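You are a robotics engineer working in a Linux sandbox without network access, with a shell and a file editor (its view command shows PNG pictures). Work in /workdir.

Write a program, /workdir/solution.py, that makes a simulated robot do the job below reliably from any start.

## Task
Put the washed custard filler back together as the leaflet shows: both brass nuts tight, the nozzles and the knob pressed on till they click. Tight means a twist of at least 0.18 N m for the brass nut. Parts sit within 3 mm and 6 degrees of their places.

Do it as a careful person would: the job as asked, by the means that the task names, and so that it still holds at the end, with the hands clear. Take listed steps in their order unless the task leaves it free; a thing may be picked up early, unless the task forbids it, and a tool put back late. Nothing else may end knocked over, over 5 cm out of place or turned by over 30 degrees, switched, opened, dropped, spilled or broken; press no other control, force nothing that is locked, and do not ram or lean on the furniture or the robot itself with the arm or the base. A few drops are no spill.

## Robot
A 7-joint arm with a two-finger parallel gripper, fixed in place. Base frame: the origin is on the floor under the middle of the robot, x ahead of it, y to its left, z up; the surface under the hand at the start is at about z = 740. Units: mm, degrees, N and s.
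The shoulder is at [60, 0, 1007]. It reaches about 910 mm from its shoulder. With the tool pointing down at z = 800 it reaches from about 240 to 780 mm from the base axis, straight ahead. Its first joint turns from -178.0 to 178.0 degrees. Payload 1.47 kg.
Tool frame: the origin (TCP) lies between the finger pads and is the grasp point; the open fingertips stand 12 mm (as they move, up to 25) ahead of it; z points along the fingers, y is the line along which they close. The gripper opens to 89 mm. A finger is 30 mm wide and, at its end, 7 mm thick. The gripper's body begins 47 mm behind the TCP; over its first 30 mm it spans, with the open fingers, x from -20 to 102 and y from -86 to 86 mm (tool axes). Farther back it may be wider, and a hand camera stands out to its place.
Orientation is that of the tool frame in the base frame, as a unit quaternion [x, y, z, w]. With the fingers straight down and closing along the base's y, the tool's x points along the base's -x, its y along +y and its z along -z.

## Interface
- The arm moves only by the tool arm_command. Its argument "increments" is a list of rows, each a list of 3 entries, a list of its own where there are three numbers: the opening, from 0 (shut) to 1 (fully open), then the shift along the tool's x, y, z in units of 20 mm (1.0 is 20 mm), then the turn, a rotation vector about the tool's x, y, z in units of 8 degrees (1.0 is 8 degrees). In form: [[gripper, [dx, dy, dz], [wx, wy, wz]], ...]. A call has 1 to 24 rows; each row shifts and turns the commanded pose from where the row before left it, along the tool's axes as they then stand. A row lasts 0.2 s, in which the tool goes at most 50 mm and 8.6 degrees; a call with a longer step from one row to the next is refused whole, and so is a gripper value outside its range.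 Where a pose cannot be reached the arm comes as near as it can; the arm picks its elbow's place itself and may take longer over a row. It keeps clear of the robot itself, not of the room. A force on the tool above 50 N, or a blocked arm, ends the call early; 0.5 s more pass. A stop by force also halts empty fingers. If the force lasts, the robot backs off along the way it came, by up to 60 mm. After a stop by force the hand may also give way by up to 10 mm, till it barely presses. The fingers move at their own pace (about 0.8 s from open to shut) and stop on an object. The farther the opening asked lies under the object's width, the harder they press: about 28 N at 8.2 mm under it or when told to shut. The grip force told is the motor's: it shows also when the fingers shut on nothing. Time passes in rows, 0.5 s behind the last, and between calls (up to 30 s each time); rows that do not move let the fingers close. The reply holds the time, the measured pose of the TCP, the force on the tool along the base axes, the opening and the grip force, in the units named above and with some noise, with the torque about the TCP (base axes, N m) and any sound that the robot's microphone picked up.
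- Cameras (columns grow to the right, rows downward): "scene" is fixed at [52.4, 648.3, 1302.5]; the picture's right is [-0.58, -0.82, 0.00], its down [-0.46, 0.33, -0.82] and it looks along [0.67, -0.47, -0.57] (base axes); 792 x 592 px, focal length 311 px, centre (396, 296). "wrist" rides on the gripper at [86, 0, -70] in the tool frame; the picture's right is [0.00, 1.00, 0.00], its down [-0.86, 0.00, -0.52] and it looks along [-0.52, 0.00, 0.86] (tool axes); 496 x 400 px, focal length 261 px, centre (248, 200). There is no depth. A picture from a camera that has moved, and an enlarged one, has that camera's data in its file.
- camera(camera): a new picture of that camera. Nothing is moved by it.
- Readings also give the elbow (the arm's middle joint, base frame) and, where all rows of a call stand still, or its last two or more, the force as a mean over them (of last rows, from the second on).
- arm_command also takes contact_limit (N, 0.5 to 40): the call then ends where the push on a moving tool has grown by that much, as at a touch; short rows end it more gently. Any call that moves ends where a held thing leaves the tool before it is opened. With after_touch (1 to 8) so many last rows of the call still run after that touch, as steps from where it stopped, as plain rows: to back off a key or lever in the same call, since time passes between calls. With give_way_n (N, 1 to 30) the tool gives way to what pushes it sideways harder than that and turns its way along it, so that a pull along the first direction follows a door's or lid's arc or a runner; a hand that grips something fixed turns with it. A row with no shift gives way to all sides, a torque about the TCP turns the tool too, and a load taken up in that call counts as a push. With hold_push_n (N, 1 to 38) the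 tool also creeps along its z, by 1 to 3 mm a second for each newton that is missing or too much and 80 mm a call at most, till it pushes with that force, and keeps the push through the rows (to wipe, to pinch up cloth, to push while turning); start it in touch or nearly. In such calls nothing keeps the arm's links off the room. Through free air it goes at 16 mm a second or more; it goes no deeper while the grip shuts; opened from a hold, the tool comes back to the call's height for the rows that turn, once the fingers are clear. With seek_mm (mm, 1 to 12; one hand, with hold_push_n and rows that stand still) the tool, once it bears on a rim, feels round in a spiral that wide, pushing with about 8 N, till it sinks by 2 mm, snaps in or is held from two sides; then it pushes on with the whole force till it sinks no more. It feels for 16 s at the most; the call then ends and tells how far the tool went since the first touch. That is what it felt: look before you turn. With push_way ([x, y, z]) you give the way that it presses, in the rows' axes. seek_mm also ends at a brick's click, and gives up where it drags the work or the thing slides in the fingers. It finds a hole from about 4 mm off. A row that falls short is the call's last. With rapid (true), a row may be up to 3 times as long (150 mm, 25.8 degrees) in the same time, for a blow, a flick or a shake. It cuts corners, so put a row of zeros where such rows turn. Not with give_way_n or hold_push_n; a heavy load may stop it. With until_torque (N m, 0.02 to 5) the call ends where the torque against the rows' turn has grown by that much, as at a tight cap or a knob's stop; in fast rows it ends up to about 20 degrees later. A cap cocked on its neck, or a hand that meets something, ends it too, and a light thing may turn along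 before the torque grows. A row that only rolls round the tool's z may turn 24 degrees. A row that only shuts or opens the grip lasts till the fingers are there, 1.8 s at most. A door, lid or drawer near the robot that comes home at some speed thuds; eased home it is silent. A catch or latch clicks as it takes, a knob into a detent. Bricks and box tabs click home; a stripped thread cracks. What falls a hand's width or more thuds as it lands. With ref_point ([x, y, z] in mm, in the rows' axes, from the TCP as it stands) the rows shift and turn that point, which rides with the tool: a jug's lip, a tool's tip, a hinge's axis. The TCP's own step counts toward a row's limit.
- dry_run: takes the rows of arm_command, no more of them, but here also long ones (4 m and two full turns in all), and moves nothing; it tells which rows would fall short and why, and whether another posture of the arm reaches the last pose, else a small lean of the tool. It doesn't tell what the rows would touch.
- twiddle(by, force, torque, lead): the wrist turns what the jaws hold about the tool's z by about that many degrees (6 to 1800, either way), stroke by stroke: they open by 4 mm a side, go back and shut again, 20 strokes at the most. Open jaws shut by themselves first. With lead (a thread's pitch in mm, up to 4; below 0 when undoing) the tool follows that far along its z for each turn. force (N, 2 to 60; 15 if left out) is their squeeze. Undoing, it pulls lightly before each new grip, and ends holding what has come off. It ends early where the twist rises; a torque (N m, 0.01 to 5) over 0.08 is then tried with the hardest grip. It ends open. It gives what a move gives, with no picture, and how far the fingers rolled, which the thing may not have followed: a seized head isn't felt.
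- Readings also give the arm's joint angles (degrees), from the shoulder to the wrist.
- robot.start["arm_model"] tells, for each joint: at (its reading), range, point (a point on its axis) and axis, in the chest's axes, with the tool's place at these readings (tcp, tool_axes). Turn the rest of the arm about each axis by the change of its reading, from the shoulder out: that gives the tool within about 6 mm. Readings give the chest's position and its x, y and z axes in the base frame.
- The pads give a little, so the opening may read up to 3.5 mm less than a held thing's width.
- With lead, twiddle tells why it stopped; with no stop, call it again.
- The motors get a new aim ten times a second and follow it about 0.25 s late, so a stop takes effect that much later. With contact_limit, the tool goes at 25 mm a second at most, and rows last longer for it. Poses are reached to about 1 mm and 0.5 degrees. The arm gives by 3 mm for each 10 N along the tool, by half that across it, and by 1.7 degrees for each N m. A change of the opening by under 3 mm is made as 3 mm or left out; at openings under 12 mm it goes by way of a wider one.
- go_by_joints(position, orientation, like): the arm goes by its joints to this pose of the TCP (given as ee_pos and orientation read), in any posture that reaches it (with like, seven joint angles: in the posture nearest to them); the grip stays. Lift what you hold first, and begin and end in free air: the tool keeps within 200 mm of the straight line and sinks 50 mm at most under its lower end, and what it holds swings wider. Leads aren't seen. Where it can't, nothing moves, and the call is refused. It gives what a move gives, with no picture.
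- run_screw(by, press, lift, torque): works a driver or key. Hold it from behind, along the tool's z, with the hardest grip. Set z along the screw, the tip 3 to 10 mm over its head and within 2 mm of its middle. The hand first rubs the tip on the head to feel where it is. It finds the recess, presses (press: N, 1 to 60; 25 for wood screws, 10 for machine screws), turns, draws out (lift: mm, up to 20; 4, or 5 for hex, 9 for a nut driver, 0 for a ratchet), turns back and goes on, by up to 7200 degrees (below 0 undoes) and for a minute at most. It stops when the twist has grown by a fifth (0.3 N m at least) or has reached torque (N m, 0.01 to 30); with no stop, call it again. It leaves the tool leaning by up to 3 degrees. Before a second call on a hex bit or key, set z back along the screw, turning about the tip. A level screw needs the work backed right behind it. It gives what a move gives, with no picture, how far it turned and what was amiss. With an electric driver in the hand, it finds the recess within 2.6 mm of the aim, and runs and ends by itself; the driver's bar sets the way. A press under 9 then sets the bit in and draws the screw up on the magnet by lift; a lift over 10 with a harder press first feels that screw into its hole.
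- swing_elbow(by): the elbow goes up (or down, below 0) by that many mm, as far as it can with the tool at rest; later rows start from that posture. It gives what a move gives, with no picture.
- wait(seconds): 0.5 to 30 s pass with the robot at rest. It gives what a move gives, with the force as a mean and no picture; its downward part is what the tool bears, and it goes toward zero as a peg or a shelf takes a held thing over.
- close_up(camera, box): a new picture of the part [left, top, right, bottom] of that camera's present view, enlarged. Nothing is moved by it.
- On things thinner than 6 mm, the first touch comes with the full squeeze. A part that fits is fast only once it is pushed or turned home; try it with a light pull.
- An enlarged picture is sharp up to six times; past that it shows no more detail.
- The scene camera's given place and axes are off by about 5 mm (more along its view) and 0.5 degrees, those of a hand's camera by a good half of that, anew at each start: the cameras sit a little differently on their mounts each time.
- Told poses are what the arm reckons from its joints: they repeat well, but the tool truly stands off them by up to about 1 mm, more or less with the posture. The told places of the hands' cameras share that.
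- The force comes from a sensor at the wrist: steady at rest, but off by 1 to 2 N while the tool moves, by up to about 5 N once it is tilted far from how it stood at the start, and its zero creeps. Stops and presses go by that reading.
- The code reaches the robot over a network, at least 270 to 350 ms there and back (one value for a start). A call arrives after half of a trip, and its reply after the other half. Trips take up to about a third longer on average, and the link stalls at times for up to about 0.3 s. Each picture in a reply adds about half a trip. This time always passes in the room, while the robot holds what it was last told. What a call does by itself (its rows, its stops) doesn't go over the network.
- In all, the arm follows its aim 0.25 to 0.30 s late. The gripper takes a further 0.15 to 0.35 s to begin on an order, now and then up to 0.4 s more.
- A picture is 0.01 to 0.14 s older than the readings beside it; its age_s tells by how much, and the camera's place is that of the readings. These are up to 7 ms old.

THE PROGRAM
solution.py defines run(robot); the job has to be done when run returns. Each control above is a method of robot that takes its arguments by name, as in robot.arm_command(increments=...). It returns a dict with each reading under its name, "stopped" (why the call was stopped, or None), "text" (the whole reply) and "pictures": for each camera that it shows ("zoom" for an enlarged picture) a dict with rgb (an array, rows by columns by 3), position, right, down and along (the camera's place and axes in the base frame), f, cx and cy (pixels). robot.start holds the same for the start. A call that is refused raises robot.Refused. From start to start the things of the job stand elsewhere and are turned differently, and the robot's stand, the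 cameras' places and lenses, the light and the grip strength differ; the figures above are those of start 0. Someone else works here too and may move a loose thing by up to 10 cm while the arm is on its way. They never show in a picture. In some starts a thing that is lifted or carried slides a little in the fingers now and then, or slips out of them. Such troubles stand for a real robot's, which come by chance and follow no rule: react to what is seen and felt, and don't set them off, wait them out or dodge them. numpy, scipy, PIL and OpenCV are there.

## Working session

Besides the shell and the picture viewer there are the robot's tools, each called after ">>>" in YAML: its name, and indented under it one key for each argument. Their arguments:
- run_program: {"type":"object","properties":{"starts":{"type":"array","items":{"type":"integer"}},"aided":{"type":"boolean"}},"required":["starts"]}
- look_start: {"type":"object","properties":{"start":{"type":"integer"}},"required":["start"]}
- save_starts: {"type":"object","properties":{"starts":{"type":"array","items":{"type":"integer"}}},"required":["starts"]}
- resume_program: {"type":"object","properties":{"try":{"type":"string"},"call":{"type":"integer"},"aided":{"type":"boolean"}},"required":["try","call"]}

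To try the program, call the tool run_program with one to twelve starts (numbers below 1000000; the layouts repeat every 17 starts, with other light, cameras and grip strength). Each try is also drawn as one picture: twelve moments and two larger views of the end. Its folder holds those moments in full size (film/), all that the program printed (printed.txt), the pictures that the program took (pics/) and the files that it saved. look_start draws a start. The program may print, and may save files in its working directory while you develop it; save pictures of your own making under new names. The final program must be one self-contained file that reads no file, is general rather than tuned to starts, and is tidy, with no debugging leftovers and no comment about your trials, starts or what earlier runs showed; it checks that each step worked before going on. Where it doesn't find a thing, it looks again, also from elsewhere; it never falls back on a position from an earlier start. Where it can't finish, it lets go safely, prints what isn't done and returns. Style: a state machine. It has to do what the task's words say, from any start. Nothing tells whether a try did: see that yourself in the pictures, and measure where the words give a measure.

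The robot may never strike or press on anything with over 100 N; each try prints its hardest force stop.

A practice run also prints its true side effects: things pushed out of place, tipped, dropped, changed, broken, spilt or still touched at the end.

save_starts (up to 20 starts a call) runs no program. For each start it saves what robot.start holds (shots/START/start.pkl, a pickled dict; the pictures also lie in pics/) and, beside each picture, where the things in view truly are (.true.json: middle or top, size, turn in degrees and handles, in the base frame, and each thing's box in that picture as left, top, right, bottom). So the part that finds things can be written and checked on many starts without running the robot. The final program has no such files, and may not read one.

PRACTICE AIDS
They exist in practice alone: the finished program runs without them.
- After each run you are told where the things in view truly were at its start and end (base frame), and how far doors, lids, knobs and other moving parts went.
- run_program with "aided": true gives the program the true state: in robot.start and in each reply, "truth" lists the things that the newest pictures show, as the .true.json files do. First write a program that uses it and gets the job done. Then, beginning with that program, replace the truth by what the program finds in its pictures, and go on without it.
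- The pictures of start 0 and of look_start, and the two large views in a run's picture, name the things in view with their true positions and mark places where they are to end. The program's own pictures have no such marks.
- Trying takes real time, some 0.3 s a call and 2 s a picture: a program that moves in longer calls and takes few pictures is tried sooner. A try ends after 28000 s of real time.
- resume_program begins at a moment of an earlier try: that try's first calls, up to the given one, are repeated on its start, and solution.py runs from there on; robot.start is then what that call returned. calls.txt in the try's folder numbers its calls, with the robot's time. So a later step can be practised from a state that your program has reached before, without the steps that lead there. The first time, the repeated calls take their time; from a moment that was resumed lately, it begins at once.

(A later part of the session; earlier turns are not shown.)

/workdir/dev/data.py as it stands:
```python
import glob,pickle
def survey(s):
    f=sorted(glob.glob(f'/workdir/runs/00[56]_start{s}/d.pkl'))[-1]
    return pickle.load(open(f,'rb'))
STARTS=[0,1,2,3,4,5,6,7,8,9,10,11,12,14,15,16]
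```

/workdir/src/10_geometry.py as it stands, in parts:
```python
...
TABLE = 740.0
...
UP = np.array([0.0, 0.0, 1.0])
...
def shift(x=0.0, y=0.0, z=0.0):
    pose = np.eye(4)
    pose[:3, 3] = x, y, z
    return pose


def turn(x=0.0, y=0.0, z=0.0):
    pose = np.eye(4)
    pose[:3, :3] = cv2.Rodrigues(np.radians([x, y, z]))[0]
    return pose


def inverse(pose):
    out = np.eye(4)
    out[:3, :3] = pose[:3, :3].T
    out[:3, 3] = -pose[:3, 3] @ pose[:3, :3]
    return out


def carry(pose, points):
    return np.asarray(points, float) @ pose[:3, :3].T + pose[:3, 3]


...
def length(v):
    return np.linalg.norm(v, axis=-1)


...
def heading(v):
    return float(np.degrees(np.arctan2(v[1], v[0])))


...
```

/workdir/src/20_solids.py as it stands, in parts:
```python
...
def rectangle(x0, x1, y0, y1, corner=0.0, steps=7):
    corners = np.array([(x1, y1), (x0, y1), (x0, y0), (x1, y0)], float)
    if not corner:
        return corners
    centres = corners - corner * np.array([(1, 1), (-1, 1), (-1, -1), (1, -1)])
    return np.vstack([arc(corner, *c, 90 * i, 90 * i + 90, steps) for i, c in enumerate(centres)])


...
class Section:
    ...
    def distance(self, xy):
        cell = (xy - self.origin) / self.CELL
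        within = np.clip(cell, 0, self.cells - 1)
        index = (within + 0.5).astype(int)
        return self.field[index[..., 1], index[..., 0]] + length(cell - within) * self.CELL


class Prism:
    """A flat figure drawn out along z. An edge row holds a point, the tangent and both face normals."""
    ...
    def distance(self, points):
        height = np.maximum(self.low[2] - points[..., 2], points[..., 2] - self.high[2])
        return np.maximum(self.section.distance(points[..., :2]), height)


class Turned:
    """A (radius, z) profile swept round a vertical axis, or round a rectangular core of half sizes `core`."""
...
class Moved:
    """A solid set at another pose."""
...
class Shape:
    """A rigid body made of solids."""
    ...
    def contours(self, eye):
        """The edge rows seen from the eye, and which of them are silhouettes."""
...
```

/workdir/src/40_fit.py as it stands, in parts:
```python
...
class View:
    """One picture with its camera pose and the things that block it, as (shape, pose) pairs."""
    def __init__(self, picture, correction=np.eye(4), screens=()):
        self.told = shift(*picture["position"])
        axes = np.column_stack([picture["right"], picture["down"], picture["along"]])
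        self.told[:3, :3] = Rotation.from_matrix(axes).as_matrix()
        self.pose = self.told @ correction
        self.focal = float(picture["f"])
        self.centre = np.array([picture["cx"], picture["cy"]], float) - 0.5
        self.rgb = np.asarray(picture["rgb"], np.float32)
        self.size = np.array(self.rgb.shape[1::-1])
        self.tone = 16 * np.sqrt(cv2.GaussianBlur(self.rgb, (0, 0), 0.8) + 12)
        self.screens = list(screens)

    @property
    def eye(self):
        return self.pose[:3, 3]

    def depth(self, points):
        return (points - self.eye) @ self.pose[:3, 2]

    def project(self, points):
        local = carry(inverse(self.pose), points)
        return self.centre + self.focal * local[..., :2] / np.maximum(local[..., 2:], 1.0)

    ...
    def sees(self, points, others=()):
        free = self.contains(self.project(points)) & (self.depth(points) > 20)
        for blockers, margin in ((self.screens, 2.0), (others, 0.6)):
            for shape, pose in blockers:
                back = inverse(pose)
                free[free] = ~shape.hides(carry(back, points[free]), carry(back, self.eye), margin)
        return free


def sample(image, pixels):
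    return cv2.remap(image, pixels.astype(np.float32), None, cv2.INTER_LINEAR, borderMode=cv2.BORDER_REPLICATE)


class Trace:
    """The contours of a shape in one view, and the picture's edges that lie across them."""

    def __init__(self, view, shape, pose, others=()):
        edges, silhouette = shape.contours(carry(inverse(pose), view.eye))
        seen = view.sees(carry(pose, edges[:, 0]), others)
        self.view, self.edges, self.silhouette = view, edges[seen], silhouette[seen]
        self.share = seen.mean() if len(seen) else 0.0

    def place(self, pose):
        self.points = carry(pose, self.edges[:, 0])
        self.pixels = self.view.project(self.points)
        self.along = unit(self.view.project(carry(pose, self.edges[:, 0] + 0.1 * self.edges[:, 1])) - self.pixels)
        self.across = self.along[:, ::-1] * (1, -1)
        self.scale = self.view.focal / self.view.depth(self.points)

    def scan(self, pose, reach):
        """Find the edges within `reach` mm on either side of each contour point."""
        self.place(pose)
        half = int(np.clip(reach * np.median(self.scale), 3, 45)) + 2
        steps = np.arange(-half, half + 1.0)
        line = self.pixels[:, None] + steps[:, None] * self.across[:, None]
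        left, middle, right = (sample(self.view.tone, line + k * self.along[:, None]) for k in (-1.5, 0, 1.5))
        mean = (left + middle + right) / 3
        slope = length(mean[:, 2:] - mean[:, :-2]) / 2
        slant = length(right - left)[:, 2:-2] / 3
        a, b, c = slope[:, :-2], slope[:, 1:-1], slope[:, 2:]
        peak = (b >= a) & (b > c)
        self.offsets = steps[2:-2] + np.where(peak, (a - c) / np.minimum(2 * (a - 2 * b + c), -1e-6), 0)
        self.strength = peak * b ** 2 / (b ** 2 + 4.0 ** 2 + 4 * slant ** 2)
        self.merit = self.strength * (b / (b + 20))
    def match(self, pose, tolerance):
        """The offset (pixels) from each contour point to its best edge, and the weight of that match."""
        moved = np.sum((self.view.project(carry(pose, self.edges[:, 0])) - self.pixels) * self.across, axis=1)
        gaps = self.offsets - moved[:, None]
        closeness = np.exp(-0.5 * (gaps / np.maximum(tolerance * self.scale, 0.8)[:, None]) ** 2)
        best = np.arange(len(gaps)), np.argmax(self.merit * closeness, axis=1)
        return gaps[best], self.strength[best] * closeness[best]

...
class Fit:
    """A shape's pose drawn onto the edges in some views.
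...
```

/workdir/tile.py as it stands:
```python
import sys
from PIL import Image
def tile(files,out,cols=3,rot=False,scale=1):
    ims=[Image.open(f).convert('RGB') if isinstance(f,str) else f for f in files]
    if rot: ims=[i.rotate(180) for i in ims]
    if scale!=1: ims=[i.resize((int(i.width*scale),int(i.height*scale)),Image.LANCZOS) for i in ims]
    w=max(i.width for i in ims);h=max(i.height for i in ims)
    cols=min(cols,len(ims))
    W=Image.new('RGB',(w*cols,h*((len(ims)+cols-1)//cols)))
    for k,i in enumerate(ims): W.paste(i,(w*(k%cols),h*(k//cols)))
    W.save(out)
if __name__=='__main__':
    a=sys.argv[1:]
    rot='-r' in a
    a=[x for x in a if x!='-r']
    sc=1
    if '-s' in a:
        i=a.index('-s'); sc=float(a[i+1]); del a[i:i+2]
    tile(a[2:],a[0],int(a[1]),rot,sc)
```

```bash
cd /workdir; cat > src/30_parts.py <<'E'

# ---------------------------------------------------------------- the hand

def fingertip(opening):
    """How far the fingertips stand ahead of the TCP; the linkage swings them forward as it shuts."""
    return np.sqrt(55.0 ** 2 - (opening / 2 - 8.94) ** 2) - 29.74


def rod(radius, z0, z1, chamfer=0.0):
    top = [(radius, z1 - chamfer), (radius - chamfer, z1)] if chamfer else [(radius, z1)]
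    return [(0, z0), (radius, z0), *top, (0, z1)]


def pebble(radius, z0, z1, fillet):
    return np.vstack([[(0, z0)], arc(fillet, radius - fillet, z0 + fillet, -90, 0, 5),
                      arc(fillet, radius - fillet, z1 - fillet, 0, 90, 5), [(0, z1)]])


def block(x0, x1, y0, y1, z0, z1, spacing=8.0):
    return Prism(rectangle(x0, x1, y0, y1), z0, z1, spacing=spacing)


def side_view(outline, half_width):
    """A prism from an outline in the y-z plane."""
    return Moved(Prism(outline, -half_width, half_width, spacing=8), turn(z=90) @ turn(x=90))


FINGER = Shape(block(-15, 15, 0, 7, -22, 0, 4), block(-16, 16, 0, 13, -45, -18, 5),
               side_view([(0, -45), (12, -66), (42, -66), (22, -40)], 17))
PALM = Shape(block(-20, 20, -52, 52, -80, -47), block(-29, 29, -52, 52, -115, -80),
             block(-8, 8, -86, 86, -78, -55), block(-38, 38, -48, 48, -150, -115),
             block(-60, -30, -20, 20, -150, -92), block(72, 114, -17, 17, -100, -62),
             block(38, 72, -10, 10, -140, -95), Turned(rod(48, -220, -150), spacing=12),
             Turned(rod(55, -300, -220), spacing=12))


def fingers(tool, opening):
    return [(FINGER, tool @ turn(z=side) @ shift(0, opening / 2, fingertip(opening))) for side in (0, 180)]


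class Grip:
    """A way to hold a part: `tool` is the tool's pose in the part's frame.

    The pads pinch at the origin of `frame`, closing along its y, and reach `depth` mm past it along its z."""

    def __init__(self, frame, width, depth, lean=0.0, cost=0.0, gape=14.0):
        past = (depth - 15 * abs(np.sin(np.radians(lean)))) / np.cos(np.radians(lean))
        self.tool = frame @ turn(y=lean) @ shift(z=past - fingertip(width))
        self.pinch = frame[:3, 3]
        self.width, self.opening, self.cost = width, width + gape, cost + abs(lean) / 20


def grips(height, width, depth, yaws, leans=(0,), radius=0.0, **options):
    """Grips from above, at `radius` from the part's axis, with the camera on either side."""
    return [Grip(turn(z=yaw) @ shift(0, radius, height) @ turn(z=side) @ turn(x=180), width, depth, lean, **options)
            for yaw in yaws for side in ((0, 180) if radius else (0,)) for lean in leans]


# ---------------------------------------------------------------- the things on the table

class Kind:
    """A sort of thing: its shape and colour, the poses in which it can lie, and how it may be held.

    It looks the same after every `period` degrees about its z; 0 means that it is round."""

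    def __init__(self, name, shape, colour, period, holds=(), rests=(np.eye(4),), count=1, flips=False):
        self.name, self.shape, self.colour, self.period = name, shape, colour, period
        self.grips, self.count, self.flips = list(holds), count, flips
        self.rests = [shift(z=-carry(rest, shape.edges[:, 0])[:, 2].min()) @ rest for rest in rests]
        self.rests = [shift(*-carry(rest, shape.middle)[:2]) @ rest for rest in self.rests]
        self.spins = [turn(z=angle) for angle in np.arange(0, 360, period or 15)]


def pump_plate(thickness, *holes):
    return Prism(rectangle(-73, 73, -29, 29, 8), 0, thickness, [arc(4.6, 58), arc(4.6, -58), *holes])


def pump_chamber(radius):
    waist = np.degrees(np.arccos(17 / radius))
    return np.vstack([arc(radius, 17, 0, waist - 180, 180 - waist, 40)[:-1],
                      arc(radius, -17, 0, waist, 360 - waist, 40)[:-1]])


def lobes():
    return arc(1, steps=120) * (16 + 4.5 * np.cos(4 * np.radians(np.arange(0, 360, 3))))[:, None]


ALL_ROUND = range(0, 360, 15)
LEANS = (0, 12, -12, 22, -22, 32, -32, 42, -42)

TABLE_TOP = Kind("table", Shape(Turned(rod(2, 0, 1), core=(498, 273), spacing=8)), "wood", 180)
LEAFLET = Kind("leaflet", Shape(block(-212, 212, -6, 6, 0, 8, 4)), "light", 180)
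LEAFLET_BOARD = Shape(side_view([(-10, 0), (190, 0), (190, 270), (170, 270)], 215))
RACK = Kind("rack", Shape(block(-60, 60, -125, 125, 0, 4, 3), block(-42.5, -37.5, -123, 123, 3, 13, 3),
                          block(37.5, 42.5, -123, 123, 3, 13, 3)), "other", 180)
STAND = Kind("hopper stand", Shape(Turned([(0, 0), (40, 0), (40, 5), (22, 5), (22, 19), (18, 19), (18, 5), (0, 5)])),
             "grey", 0)
BASE = Kind("filler base", Shape(
    Turned(pebble(3, 5, 80, 3), (0, 30), (82, 62), 3), block(-72, 28, 50, 86, 78, 80.1, 1.5),
    Turned(rod(4, 80, 138, 1), (-58, 0)), Turned(rod(4, 80, 138, 1), (58, 0)), Turned(rod(3, 80, 91, 0.6), (55, 68)),
    Prism(arc(6.2, -17, 0, 45, 405, 4), 80, 106), Prism(arc(6.2, 17, 0, steps=4), 80, 106),
    Prism(rectangle(-62, 62, -105, -35), 11, 17, [rectangle(-57, 57, -102, -42)], 4),
    block(-61, 61, -104, -35, 5, 11, 30)), "light", 360)

KNOB = Kind("dose knob", Shape(Turned(pebble(15, 0, 18, 1.2), spacing=1)), "red", 0,
            grips(10, 30, 7, ALL_ROUND, LEANS[:5]))
TRAY = Kind("drip tray", Shape(Turned([(0, 0), (6, 0), (6, 20), (3, 20), (3, 4), (0, 4)], core=(49, 22))), "dark", 180,
            grips(14, 3, 6, (0, 180), LEANS[:3], radius=26.5, gape=17))
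WEAR_PLATE = Kind("wear plate", Shape(pump_plate(6, arc(7, 17), arc(7, -17))), "light", 180,
                  grips(3, 58, 3.5, (0, 180)) + grips(3, 58, 2, (0, 180), LEANS[:3], cost=1), flips=True)
ROTOR = Kind("lobe rotor", Shape(Prism(lobes(), 0, 22, [rectangle(-5, 5, -5, 5)], 1.2)), "light", 90,
             grips(14, 32, 8, (45, 135, 225, 315), LEANS[:5]), count=2, flips=True)
HOUSING = Kind("pump housing", Shape(pump_plate(24, pump_chamber(22.2)), *[
    Moved(Turned(rod(5, 0, 13, 1), spacing=1), shift(x, -29, 12) @ turn(x=90)) for x in (-30, 30)]), "blue", 360,
    grips(14, 58, 9, (0, 180), LEANS[:5]))
GASKET = Kind("pump gasket", Shape(pump_plate(4, pump_chamber(22.2))), "red", 180,
              grips(2, 58, 4, (0, 180)) + grips(2, 58, 1.2, (0, 180), LEANS[:3], cost=1), flips=True)
COVER = Kind("pump cover", Shape(pump_plate(8, arc(12)),
                                 Turned([(17, 7), (22, 7), (22, 24), (18.5, 24), (17, 22.5)])), "dark", 180,
             grips(16, 44, 6.5, ALL_ROUND, LEANS[:5]))
NUT = Kind("brass nut", Shape(Prism(arc(12.9, steps=12), 0, 14, [arc(4.7, steps=12)], 1)), "brass", 30,
           grips(8, 25, 5.5, range(15, 360, 30)), count=2, flips=True)
NOZZLE = Kind("filling nozzle", Shape(Prism(arc(9.55, 0, 0, 22.5, 382.5, 8), 0, 17.7, [arc(5.4, steps=16)], 1.2),
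                                      Turned([(0, 17.7), (8.8, 17.7), (4, 28.5), (2.9, 72), (0, 72)], spacing=1.2)),
              "light", 45,
              [Grip(turn(z=spin) @ shift(z=18) @ turn(y=90) @ turn(z=side), 17.6, 6.5, lean)
               for spin in range(0, 360, 45) for side in (0, 180) for lean in (0, 5, -5, 15, -15)],
              rests=[turn(x=96)], count=2)
HOPPER = Kind("hopper", Shape(Turned([(13, 0), (16, 0), (16, 20), (52, 50), (52, 120), (49, 120), (49, 51.5),
                                      (13, 21.5)])), "other", 0,
              grips(108, 3, 12, ALL_ROUND, LEANS, radius=50, gape=19), rests=[np.eye(4), turn(x=90)])
FOLLOWER = Kind("follower plate", Shape(Turned([(0, 0), (47.5, 0), (47.5, 5), (4.6, 5), (4.6, 43), (0, 43)]),
                                        Turned(pebble(11, 42, 58, 2))), "blue", 0,
                grips(50, 22, 12, ALL_ROUND, LEANS))
LID = Kind("hopper lid", Shape(Turned([(0, 0), (47.5, 0), (47.5, 6), (54, 6), (54, 10), (7, 10), (7, 19), (0, 19)]),
                               Turned(pebble(13, 18, 34, 3))), "dark", 0,
           grips(26, 26, 11, ALL_ROUND, LEANS))
PARTS = (HOUSING, GASKET, FOLLOWER, WEAR_PLATE, COVER, LID, TRAY, HOPPER, KNOB, ROTOR, NOZZLE, NUT)

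E
python3 - <<'E'
s=open('src/40_fit.py').read()
s=s.replace('''        return free

''','''        return free

    def open_area(self, others=()):
        """1 where the picture is not blocked by the hand or by one of the other things, else 0."""
        area = np.ones(self.rgb.shape[:2], np.float32)
        area[int(max(0, self.centre[1] + 0.68 * self.focal)):] = 0
        for shape, pose in [*self.screens, *others]:
            for solid in shape.solids:
                points = carry(pose, solid.edges[::3, 0])
                pixels = self.project(points[self.depth(points) > 20])
                if len(pixels):
                    cv2.fillConvexPoly(area, cv2.convexHull(pixels.astype(np.int32)), 0)
        return cv2.erode(area, np.ones((5, 5)), borderValue=0)

    def colour(self, name):
        """How well each pixel shows a colour (0 to 1), judged against the wood of the table."""
        if name not in self.colours:
            red, green, blue = np.moveaxis(np.log(cv2.GaussianBlur(self.rgb, (0, 0), 0.7) + 8), 2, 0)
            tint = np.stack([green, red - green, blue - green], axis=-1)
            woody = (red - blue > 0.5) & (np.abs(red - green - 0.33) < 0.13) & (red > 4.25)
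            wood = np.median(tint[woody], axis=0) if woody.mean() > 0.03 else (4.9, 0.27, -0.47)
            light, warm, cool = np.moveaxis(tint - np.float32(wood), 2, 0)
            grey = ramp(cool - warm, 0.25, 0.45) * ramp(cool - warm, 1.2, 1.0)
            other = np.maximum(ramp(np.hypot(1.5 * warm, cool), 0.12, 0.3), ramp(light, -0.5, -0.9))
            pale_brass = ramp(light, 0.1, 0.3) * ramp(warm, -0.08, -0.16) * ramp(cool, 0.35, 0.2)
            self.colours = {"wood": 1 - other, "other": other, "grey": grey,
                            "light": grey * ramp(light, -0.25, 0.1), "dark": grey * ramp(light, -0.1, -0.35),
                            "red": ramp(warm, 0.35, 0.55) * ramp(cool, -0.25, -0.05),
                            "blue": ramp(cool - warm, 0.95, 1.2),
                            "brass": np.maximum(ramp(cool, -0.12, -0.3), pale_brass)}
        return self.colours[name]


def ramp(values, zero, one):
    return np.clip((values - zero) / (one - zero), 0, 1)

''').replace('''        self.screens = list(screens)
''','''        self.screens = list(screens)
        self.colours = {}
''')
open('src/40_fit.py','w').write(s)
E
cat > src/50_search.py <<'E'

# ---------------------------------------------------------------- finding things

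class Template:
    """What a resting thing shows from above at the level that has most of its outline."""

    def __init__(self, kind, rest, cell):
        edges, _ = kind.shape.contours(carry(inverse(rest), 3000 * UP))
        points = carry(rest, edges[:, 0])
        heights = np.unique(np.round(points[:, 2]))
        crowd = [np.sum(np.abs(points[:, 2] - h) < 3) * (1 + h / 100) for h in heights]
        self.level = heights[np.argmax(crowd)]
        near = np.abs(points[:, 2] - self.level) < 8
        self.points, self.cell = points[near, :2], cell
        tangents = edges[near, 1] @ rest[:3, :3].T
        self.normals = np.arctan2(tangents[:, 1], tangents[:, 0]) + np.pi / 2
        self.half = int(length(self.points).max() / cell) + 5
        axis = np.arange(-self.half, self.half + 1) * cell
        grid = np.stack(np.meshgrid(axis, axis, self.level + np.array([-4, -0.5])), axis=-1)
        inside = (kind.shape.distance(carry(inverse(rest), grid)).min(axis=2) < 0).astype(np.float32)
        around = cv2.dilate(inside, cv2.getStructuringElement(cv2.MORPH_ELLIPSE, (7, 7))) - inside
        self.area = inside / inside.sum() - around / around.sum()

    def kernels(self, yaw):
        spin = cv2.getRotationMatrix2D((self.half, self.half), -yaw, 1)
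        columns, rows = np.round(self.points @ spin[:, :2].T / self.cell).astype(int).T + self.half
        kernels = np.zeros((3, *self.area.shape), np.float32)
        for kernel, wave in zip(kernels, (np.cos, np.sin)):
            np.add.at(kernel, (rows, columns), wave(2 * (self.normals + np.radians(yaw))) / len(rows))
        kernels[2] = cv2.warpAffine(self.area, spin, self.area.shape)
        return kernels


class Mosaic:
    """Views merged into bird's-eye maps of edge direction and colour, in which outlines are searched."""

    def __init__(self, views, frame, half_sizes, cell=2.0, blockers=()):
        self.views, self.frame, self.cell = views, frame, cell
        x, y = np.meshgrid(*(np.arange(-half, half + 1, cell) for half in half_sizes))
        self.grid = carry(frame, np.stack([x, y, 0 * x], axis=-1))
        self.areas = [view.open_area(blockers) for view in views]
        self.tones = [cv2.GaussianBlur(v.tone, (0, 0), 0.3 * cell * v.focal / (v.eye[2] - TABLE)) for v in views]

    def maps(self, height, colour):
        points = self.grid * (1, 1, 0) + height * UP
        total, weights = np.zeros((3, *points.shape[:2]), np.float32), 1e-6
        for view, area, tone in zip(self.views, self.areas, self.tones):
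            pixels = view.project(points).astype(np.float32)
            weight = (sample(area, pixels) > 0.99) * ((view.eye[2] - height) / length(points - view.eye)) ** 6
            flat = sample(tone, pixels)
            dx, dy = (cv2.Sobel(flat, cv2.CV_32F, *order) / 8 for order in ((1, 0), (0, 1)))
            xx, xy, yy = (np.einsum("ijk,ijk->ij", a, b) for a, b in ((dx, dx), (dx, dy), (dy, dy)))
            energy = xx + yy + 7.0 ** 2
            total += weight * np.stack([(xx - yy) / energy, 2 * xy / energy, sample(view.colour(colour), pixels)])
            weights = weights + weight
        return (total / weights).astype(np.float32)

    def search(self, kind, floor=TABLE, rests=None, yaws=None, keep=4):
        """The likeliest poses of a kind of thing lying at a height, as (score, pose) with the best first."""
        found = []
        for rest in rests or kind.rests:
            template = Template(kind, rest, self.cell)
            maps = self.maps(floor + template.level, kind.colour)
            period = (kind.period or 1) if abs(rest[2, 2]) > 0.99 else 360
            best, best_yaw = np.full(maps.shape[1:], -1, np.float32), np.zeros(maps.shape[1:])
            for yaw in yaws or np.arange(0, period, min(10, np.degrees(2.0 / template.half))):
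                score = sum(cv2.filter2D(m, -1, k, borderType=cv2.BORDER_CONSTANT)
                            for m, k in zip(maps, template.kernels(yaw))) / 2
                best_yaw[score > best] = yaw
                best = np.maximum(best, score)
            peaks = np.argwhere(best == ndimage.maximum_filter(best, 15))
            for row, column in peaks[np.argsort(-best[tuple(peaks.T)])[:keep]]:
                yaw = heading(self.frame[:3, 0]) + best_yaw[row, column]
                found.append((float(best[row, column]), shift(*self.grid[row, column, :2], floor) @ turn(z=yaw) @ rest))
        return sorted(found, key=lambda hit: -hit[0])

E
cat > dev/env.py <<'E'
import glob,pickle,json,sys,time
sys.path.insert(0,'/workdir')
for f in sorted(glob.glob('/workdir/src/*.py')): exec(compile(open(f).read(),f,'exec'))
from PIL import Image
from tile import tile
np.set_printoptions(precision=2,suppress=True,linewidth=200)
exec(open('/workdir/dev/data.py').read())
def mkview(d,corr=np.eye(4)): return View(d,corr,fingers(d['pose'],d['w']) if 'pose' in d else ())
def draw(view,shape,pose,sc=2,others=(),gamma=0.7,im=None):
    if im is None: im=cv2.resize((255*(view.rgb/255)**gamma).astype('u1'),None,fx=sc,fy=sc,interpolation=cv2.INTER_CUBIC)
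    else: im=np.array(im)
    t=Trace(view,shape,pose,others)
    if len(t.edges):
        t.scan(pose,1); g,w=t.match(pose,0.4)
        for p,k in zip(t.pixels,w): cv2.circle(im,tuple(np.round(((p+.5)*sc-.5)*16).astype(int).tolist()),14,(0,255,0) if k>0.4 else (255,0,255),-1,cv2.LINE_AA,4)
    return Image.fromarray(im)
E
cat > dev/t_search.py <<'E'
exec(open('/workdir/dev/env.py').read())
R={}
for s in map(int,sys.argv[1:]):
    t0=time.time();T,D=survey(s); V=[mkview(d) for d in D if d['tag']=='survey']
    h=Mosaic(V,np.eye(4),(1100,1100),8).search(TABLE_TOP); tb=h[0][1]
    if tb[:3,1]@tb[:3,3]<0: tb=tb@turn(z=180)
    f=Fit(V,TABLE_TOP.shape,tb,(8,8,.1,.01,.01,1),reach=14); tb=f.pose
    M=Mosaic(V,tb,(580,320))
    lf=M.search(LEAFLET,yaws=range(-6,7))
    print(s,'table',round(h[0][0],2),round(h[1][0],2),round(f.score,2),tb[:2,3],round(heading(tb[:3,1]),1),'leaflet',round(lf[0][0],2),round(lf[1][0],2),(inverse(tb)@lf[0][1])[:2,3],round(time.time()-t0))
    M=Mosaic(V,tb,(580,320),blockers=[(LEAFLET_BOARD,lf[0][1])])
    for k in (BASE,RACK,STAND)+PARTS:
        hits=M.search(k,TABLE+(10 if k in (COVER,GASKET,WEAR_PLATE) else 0))
        tr=[np.array(t['centre']) for t in T if t['name'].endswith(k.name)]
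        if not tr: tr=[hits[0][1][:3,3]]
        ok=[min(length((carry(p,k.shape.middle)-c)[:2]) for c in tr)<8 for sc,p in hits]
        good=[sc for (sc,p),o in zip(hits,ok) if o]+[0,0]; bad=[sc for (sc,p),o in zip(hits,ok) if not o]+[0]
        R.setdefault(k.name,[]).append(f'{good[k.count-1]*100:.0f}/{bad[0]*100:.0f}')
print(time.time()-t0)
for k,v in R.items(): print(k.ljust(15),*v)
E
python3 dev/t_search.py 0 1 2 3 4 5 6 7 > /tmp/a & python3 dev/t_search.py 8 9 10 11 12 14 15 16 > /tmp/b; wait; cat /tmp/a /tmp/b
```

```text
0 table 0.42 0.32 0.7 [571.77  20.26] 0.0 leaflet 0.43 0.39 [-228.   78.] 2
1 table 0.42 0.32 0.48 [523.77  26.61] 0.1 leaflet 0.41 0.23 [-248.   80.] 2
2 table 0.43 0.33 0.44 [622.7  -24.55] -0.1 leaflet 0.42 0.28 [-216.   52.] 2
3 table 0.45 0.3 0.56 [532.26 346.32] 45.0 leaflet 0.52 0.29 [-250.   76.] 2
4 table 0.47 0.32 0.42 [497.28 379.  ] 44.9 leaflet 0.44 0.36 [-236.   76.] 2
5 table 0.45 0.34 0.65 [461.4  420.48] 45.1 leaflet 0.45 0.29 [-250.   78.] 2
6 table 0.39 0.34 0.39 [527.13 344.36] 45.1 leaflet 0.41 0.39 [-242.   70.] 2
7 table 0.45 0.3 0.66 [566.51 384.97] 45.2 leaflet 0.44 0.34 [-256.   78.] 2
29.32560157775879
filler base     65/54 62/55 63/51 67/57 68/56 65/54 64/54 69/57
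rack            33/32 34/34 33/33 37/37 39/35 37/36 37/37 35/35
hopper stand    67/37 56/36 68/35 62/33 35/33 36/35 54/34 65/35
pump housing    0/79 0/74 0/72 0/76 0/73 0/77 0/68 0/76
pump gasket     79/33 75/30 79/37 73/32 80/32 79/35 69/28 78/33
follower plate  91/28 84/27 90/25 91/24 92/26 91/27 78/24 86/25
wear plate      67/36 64/36 80/41 56/34 66/42 59/40 53/33 66/35
pump cover      58/41 61/41 69/40 64/37 0/54 56/41 66/39 64/40
hopper lid      92/36 86/33 83/33 89/42 77/40 87/37 84/35 92/34
drip tray       40/38 39/39 39/35 36/34 36/38 43/34 39/37 39/35
hopper          63/19 54/20 46/16 35/16 56/20 54/19 33/17 45/16
dose knob       79/35 71/33 65/32 71/34 78/34 79/33 64/35 78/34
lobe rotor      72/30 58/26 65/27 62/25 67/28 68/26 51/26 67/27
filling nozzle  56/37 59/39 70/40 63/38 65/37 68/50 36/36 64/40
brass nut       41/31 61/33 54/32 55/25 62/33 63/30 40/25 66/27
8 table 0.49 0.32 0.7 [461.8  417.87] 45.0 leaflet 0.46 0.31 [-242.   82.] 2
9 table 0.47 0.32 0.6 [498.41 383.71] 44.9 leaflet 0.47 0.29 [-252.   76.] 2
10 table 0.46 0.33 0.43 [395.39 418.33] 45.0 leaflet 0.43 0.37 [-254.   68.] 2
11 table 0.44 0.32 0.29 [430.78 377.07] 43.7 leaflet 0.32 0.22 [-264.   84.] 2
12 table 0.46 0.33 0.6 [388.05 414.79] 44.9 leaflet 0.47 0.25 [-260.   80.] 2
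14 table 0.44 0.32 0.3 [571.43  76.36] -0.5 leaflet 0.43 0.25 [-244.   74.] 2
15 table 0.45 0.32 0.43 [462.6  354.47] 45.2 leaflet 0.42 0.29 [-142.   82.] 2
16 table 0.48 0.32 0.44 [388.37 421.17] 45.4 leaflet 0.45 0.39 [-248.   68.] 3
30.120929479599
filler base     77/65 69/57 65/53 0/55 62/51 66/55 66/54 68/55
rack            31/30 32/32 31/29 35/35 36/36 35/34 35/34 34/34
hopper stand    69/34 64/34 61/35 52/35 35/35 35/33 67/35 69/35
pump housing    0/80 0/78 0/70 0/62 0/76 0/73 0/70 0/73
pump gasket     80/31 83/32 80/39 0/57 75/31 82/38 77/39 81/37
follower plate  93/28 83/26 89/26 0/78 90/24 92/29 92/27 90/27
wear plate      68/38 70/40 74/40 46/36 55/39 71/37 73/38 66/40
pump cover      64/39 66/41 54/38 0/46 60/40 59/39 63/38 66/37
hopper lid      90/38 82/36 87/36 0/76 91/33 71/33 87/35 88/38
drip tray       39/39 41/37 40/38 36/31 39/36 36/40 0/37 40/36
hopper          0/23 0/19 56/20 16/49 54/20 60/22 49/22 0/17
dose knob       80/35 75/35 74/32 0/62 81/35 71/30 76/31 79/33
lobe rotor      68/28 70/31 69/24 0/52 60/25 67/23 56/28 71/24
filling nozzle  66/43 69/41 61/42 0/50 0/44 63/40 65/43 62/39
brass nut       50/27 62/31 49/29 0/67 50/26 61/30 53/31 64/31
```

```bash
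cd /workdir; ls; ls src dev runs; wc -l src/*; cat src/10_geometry.py src/20_solids.py
```

```text
dev
pics
runs
shots
solution.py
src
start0
tile.py
dev:
C0.pkl
arm0.py
data.py
env.py
lib0.py
meas.py
meas2.py
rect.py
t_search.py

runs:
002_start0
003_start0
004_start0
005_start0
005_start4
005_start8
005_start9
006_start1
006_start10
006_start11
006_start12
006_start14
006_start15
006_start16
006_start2
006_start3
006_start5
006_start6
006_start7

src:
10_geometry.py
20_solids.py
30_parts.py
40_fit.py
50_search.py
   85 src/10_geometry.py
  179 src/20_solids.py
  139 src/30_parts.py
  194 src/40_fit.py
   76 src/50_search.py
  673 total
import cv2
import numpy as np
from scipy import ndimage
from scipy.spatial.transform import Rotation

TABLE = 740.0
SHOULDER = np.array([60.0, 0.0, 1007.0])
EYE = np.array([86.0, 0.0, -70.0])
FULL_OPENING = 88.9
UP = np.array([0.0, 0.0, 1.0])


# ---------------------------------------------------------------- poses (4 x 4, mm and degrees)

def shift(x=0.0, y=0.0, z=0.0):
    pose = np.eye(4)
    pose[:3, 3] = x, y, z
    return pose


def turn(x=0.0, y=0.0, z=0.0):
    pose = np.eye(4)
    pose[:3, :3] = cv2.Rodrigues(np.radians([x, y, z]))[0]
    return pose


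def inverse(pose):
    out = np.eye(4)
    out[:3, :3] = pose[:3, :3].T
    out[:3, 3] = -pose[:3, 3] @ pose[:3, :3]
    return out


def carry(pose, points):
    return np.asarray(points, float) @ pose[:3, :3].T + pose[:3, 3]


def rotvec(pose):
    return Rotation.from_matrix(pose[:3, :3]).as_rotvec(degrees=True)


def length(v):
    return np.linalg.norm(v, axis=-1)


def unit(v):
    v = np.asarray(v, float)
    return v / (length(v)[..., None] + 1e-12)


def wrap(angle, period=360.0):
    return (angle + period / 2) % period - period / 2


def heading(v):
    return float(np.degrees(np.arctan2(v[1], v[0])))


def angle_between(a, b):
    return float(np.degrees(np.arccos(np.clip(unit(a) @ unit(b), -1, 1))))


def swing(a, b):
    """The shortest turn that takes direction a to direction b."""
    return turn(*unit(np.cross(a, b)) * angle_between(a, b))


def about(point, rotation):
    return shift(*point) @ rotation @ shift(*-np.asarray(point, float))


def to_polar(pose):
    """A tool pose as bearing, radius, height, lean (two numbers) and roll, seen from the shoulder."""
    offset = pose[:3, 3] - SHOULDER
    local = turn(z=-heading(offset)) @ pose
    lean = swing(-UP, local[:3, 2])
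    roll = heading((inverse(lean) @ local)[:3, 0])
    return np.array([heading(offset), length(offset[:2]), pose[2, 3], *rotvec(lean)[:2], roll])


def from_polar(polar):
    bearing, radius, height, lean_x, lean_y, roll = polar
    return (shift(*SHOULDER[:2]) @ turn(z=bearing) @ shift(radius, 0, height)
            @ turn(lean_x, lean_y) @ turn(z=roll) @ turn(x=180))


# ---------------------------------------------------------------- solid models

def arc(radius, x=0.0, y=0.0, start=0.0, end=360.0, steps=48):
    angles = np.radians(np.linspace(start, end, steps, endpoint=abs(end - start) < 360))
    return np.stack([x + radius * np.cos(angles), y + radius * np.sin(angles)], axis=1)


def rectangle(x0, x1, y0, y1, corner=0.0, steps=7):
    corners = np.array([(x1, y1), (x0, y1), (x0, y0), (x1, y0)], float)
    if not corner:
        return corners
    centres = corners - corner * np.array([(1, 1), (-1, 1), (-1, -1), (1, -1)])
    return np.vstack([arc(corner, *c, 90 * i, 90 * i + 90, steps) for i, c in enumerate(centres)])


def side_normals(loop):
    sides = np.roll(loop, -1, axis=0) - loop
    return unit(np.stack([sides[:, 1], -sides[:, 0]], axis=1))


def walk(loop, spacing):
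    """Evenly spaced points round a closed outline, with the outward normals."""
    sides = np.roll(loop, -1, axis=0) - loop
    ends = np.cumsum(length(sides))
    at = fractions(ends[-1], spacing, 12) * ends[-1]
    side = np.searchsorted(ends, at)
    return loop[side] + sides[side] + unit(sides[side]) * (at - ends[side])[:, None], side_normals(loop)[side]


def fractions(span, spacing, least=1):
    count = max(least, int(round(span / spacing)))
    return (np.arange(count) + 0.5) / count


def with_z(xy, z):
    xy = np.atleast_2d(xy)
    return np.column_stack([xy, np.broadcast_to(z, len(xy))])


def edge_rows(points, tangents, normals_a, normals_b):
    return np.stack(np.broadcast_arrays(points, tangents, normals_a, normals_b), axis=1)


class Section:
    """Signed distance to a flat figure whose outline runs anticlockwise and whose holes run clockwise."""
    CELL, BORDER = 0.25, 20.0

    def __init__(self, loops):
        self.origin = loops[0].min(axis=0) - self.BORDER
        self.cells = np.ceil((np.ptp(loops[0], axis=0) + 2 * self.BORDER) / self.CELL).astype(int)
        inside = np.zeros(self.cells[::-1], np.uint8)
        cv2.fillPoly(inside, [np.round((p - self.origin) / self.CELL).astype(np.int32) for p in loops], 1)
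        outward, inward = (cv2.distanceTransform(m, cv2.DIST_L2, 5) for m in (1 - inside, inside))
        self.field = (outward - inward + inside) * self.CELL

    def distance(self, xy):
        cell = (xy - self.origin) / self.CELL
        within = np.clip(cell, 0, self.cells - 1)
        index = (within + 0.5).astype(int)
        return self.field[index[..., 1], index[..., 0]] + length(cell - within) * self.CELL


class Prism:
    """A flat figure drawn out along z. An edge row holds a point, the tangent and both face normals."""

    def __init__(self, outline, z0, z1, holes=(), spacing=2.0):
        loops = [np.asarray(outline, float)] + [hole[::-1] for hole in holes]
        self.section = Section(loops)
        self.low, self.high = np.append(loops[0].min(axis=0), z0), np.append(loops[0].max(axis=0), z1)
        rows = []
        for loop in loops:
            points, normals = walk(loop, spacing)
            normals = with_z(normals, 0)
            rows += [edge_rows(with_z(points, z), np.cross(UP, normals), normals, cap)
                     for z, cap in ((z0, -UP), (z1, UP))]
            faces = with_z(side_normals(loop), 0)
            rows += [edge_rows(with_z(loop, z0 + (z1 - z0) * f), UP, faces, np.roll(faces, 1, axis=0))
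                     for f in fractions(z1 - z0, spacing)]
        self.edges = np.concatenate(rows)

    def distance(self, points):
        height = np.maximum(self.low[2] - points[..., 2], points[..., 2] - self.high[2])
        return np.maximum(self.section.distance(points[..., :2]), height)


class Turned:
    """A (radius, z) profile swept round a vertical axis, or round a rectangular core of half sizes `core`."""

    def __init__(self, profile, centre=(0, 0), core=(0, 0), spacing=2.0):
        profile = np.asarray(profile, float)
        self.centre, self.core = np.array(centre, float), np.array(core, float)
        self.section = Section([np.where(profile[:, :1] > 0, profile, profile - (5, 0))])
        self.low = np.append(self.centre - self.core - profile[:, 0].max(), profile[:, 1].min())
        self.high = np.append(self.centre + self.core + profile[:, 0].max(), profile[:, 1].max())
        slopes = side_normals(profile)
        spokes, before, after = (arc(1, start=a, end=a + 360, steps=72) for a in (2.5, 0, 5))
        rows = []
        for i, (radius, z) in enumerate(profile):
            step = profile[(i + 1) % len(profile)] - profile[i]
            if radius > 0:
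                (x0, y0), (x1, y1) = self.centre - self.core - radius, self.centre + self.core + radius
                points, out = walk(rectangle(x0, x1, y0, y1, radius, 25), spacing)
                faces = [with_z(out * s[0], s[1]) for s in (slopes[i - 1], slopes[i])]
                rows.append(edge_rows(with_z(points, z), np.cross(UP, with_z(out, 0)), *faces))
            if radius > 0 and abs(step[1]) > 0.9:
                for f in fractions(length(step), spacing):
                    r, h = profile[i] + f * step
                    points = with_z(self.centre + np.sign(spokes) * self.core + spokes * r, h)
                    faces = [with_z(out * slopes[i, 0], slopes[i, 1]) for out in (before, after)]
                    rows.append(edge_rows(points, unit(with_z(spokes * step[0], step[1])), *faces))
        self.edges = np.concatenate(rows)

    def distance(self, points):
        radius = length(np.maximum(np.abs(points[..., :2] - self.centre) - self.core, 0))
        return self.section.distance(np.stack([radius, points[..., 2]], axis=-1))


class Moved:
    """A solid set at another pose."""

    def __init__(self, solid, pose):
        self.solid, self.back = solid, inverse(pose)
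        self.edges = solid.edges @ pose[:3, :3].T
        self.edges[:, 0] += pose[:3, 3]
        corners = carry(pose, box_corners(solid))
        self.low, self.high = corners.min(axis=0), corners.max(axis=0)

    def distance(self, points):
        return self.solid.distance(carry(self.back, points))


def box_corners(body):
    return np.stack(np.meshgrid(*zip(body.low, body.high)), axis=-1).reshape(-1, 3)


class Shape:
    """A rigid body made of solids."""

    def __init__(self, *solids):
        self.solids = solids
        self.low = np.min([s.low for s in solids], axis=0)
        self.high = np.max([s.high for s in solids], axis=0)
        self.middle = (self.low + self.high) / 2
        edges = np.concatenate([s.edges for s in solids])
        self.edges = edges[self.distance(edges[:, 0]) > -0.4]
        self.sharp = np.sum(self.edges[:, 2] * self.edges[:, 3], axis=1) < 0.85
        points = self.edges[:, 0]
        self.radius = length(points - self.middle).max()
        self.skin = points[np.unique(np.round(points / 5), axis=0, return_index=True)[1]]

    def distance(self, points):
        return np.min([s.distance(points) for s in self.solids], axis=0)

    def hides(self, points, eye, margin=-0.2):
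        """Which of the points this body hides from the eye (all in the body's frame)."""
        hidden = np.zeros(len(points), bool)
        reach = length(eye - points)
        rays = unit(eye - points) + 1e-9
        for solid in self.solids:
            a, b = (solid.low - margin - points) / rays, (solid.high + margin - points) / rays
            near = np.maximum(np.minimum(a, b).max(axis=1), 0.8)
            far = np.minimum(np.maximum(a, b).min(axis=1), reach)
            test = np.flatnonzero((near < far) & ~hidden)
            if len(test):
                span = (far - near)[test, None]
                along = near[test, None] + span * fractions(min(span.max(), 90), 1.5, 3)
                samples = points[test, None] + along[..., None] * rays[test, None]
                hidden[test] = solid.distance(samples).min(axis=1) < margin
        return hidden

    def contours(self, eye):
        """The edge rows seen from the eye, and which of them are silhouettes."""
        facing = np.einsum("nk,nfk->nf", eye - self.edges[:, 0], self.edges[:, 2:]) > 0
        silhouette = facing[:, 0] != facing[:, 1]
        index = np.flatnonzero(silhouette | (self.sharp & facing[:, 0]))
        index = index[~self.hides(self.edges[index, 0], eye)]
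        return self.edges[index], silhouette[index]
```

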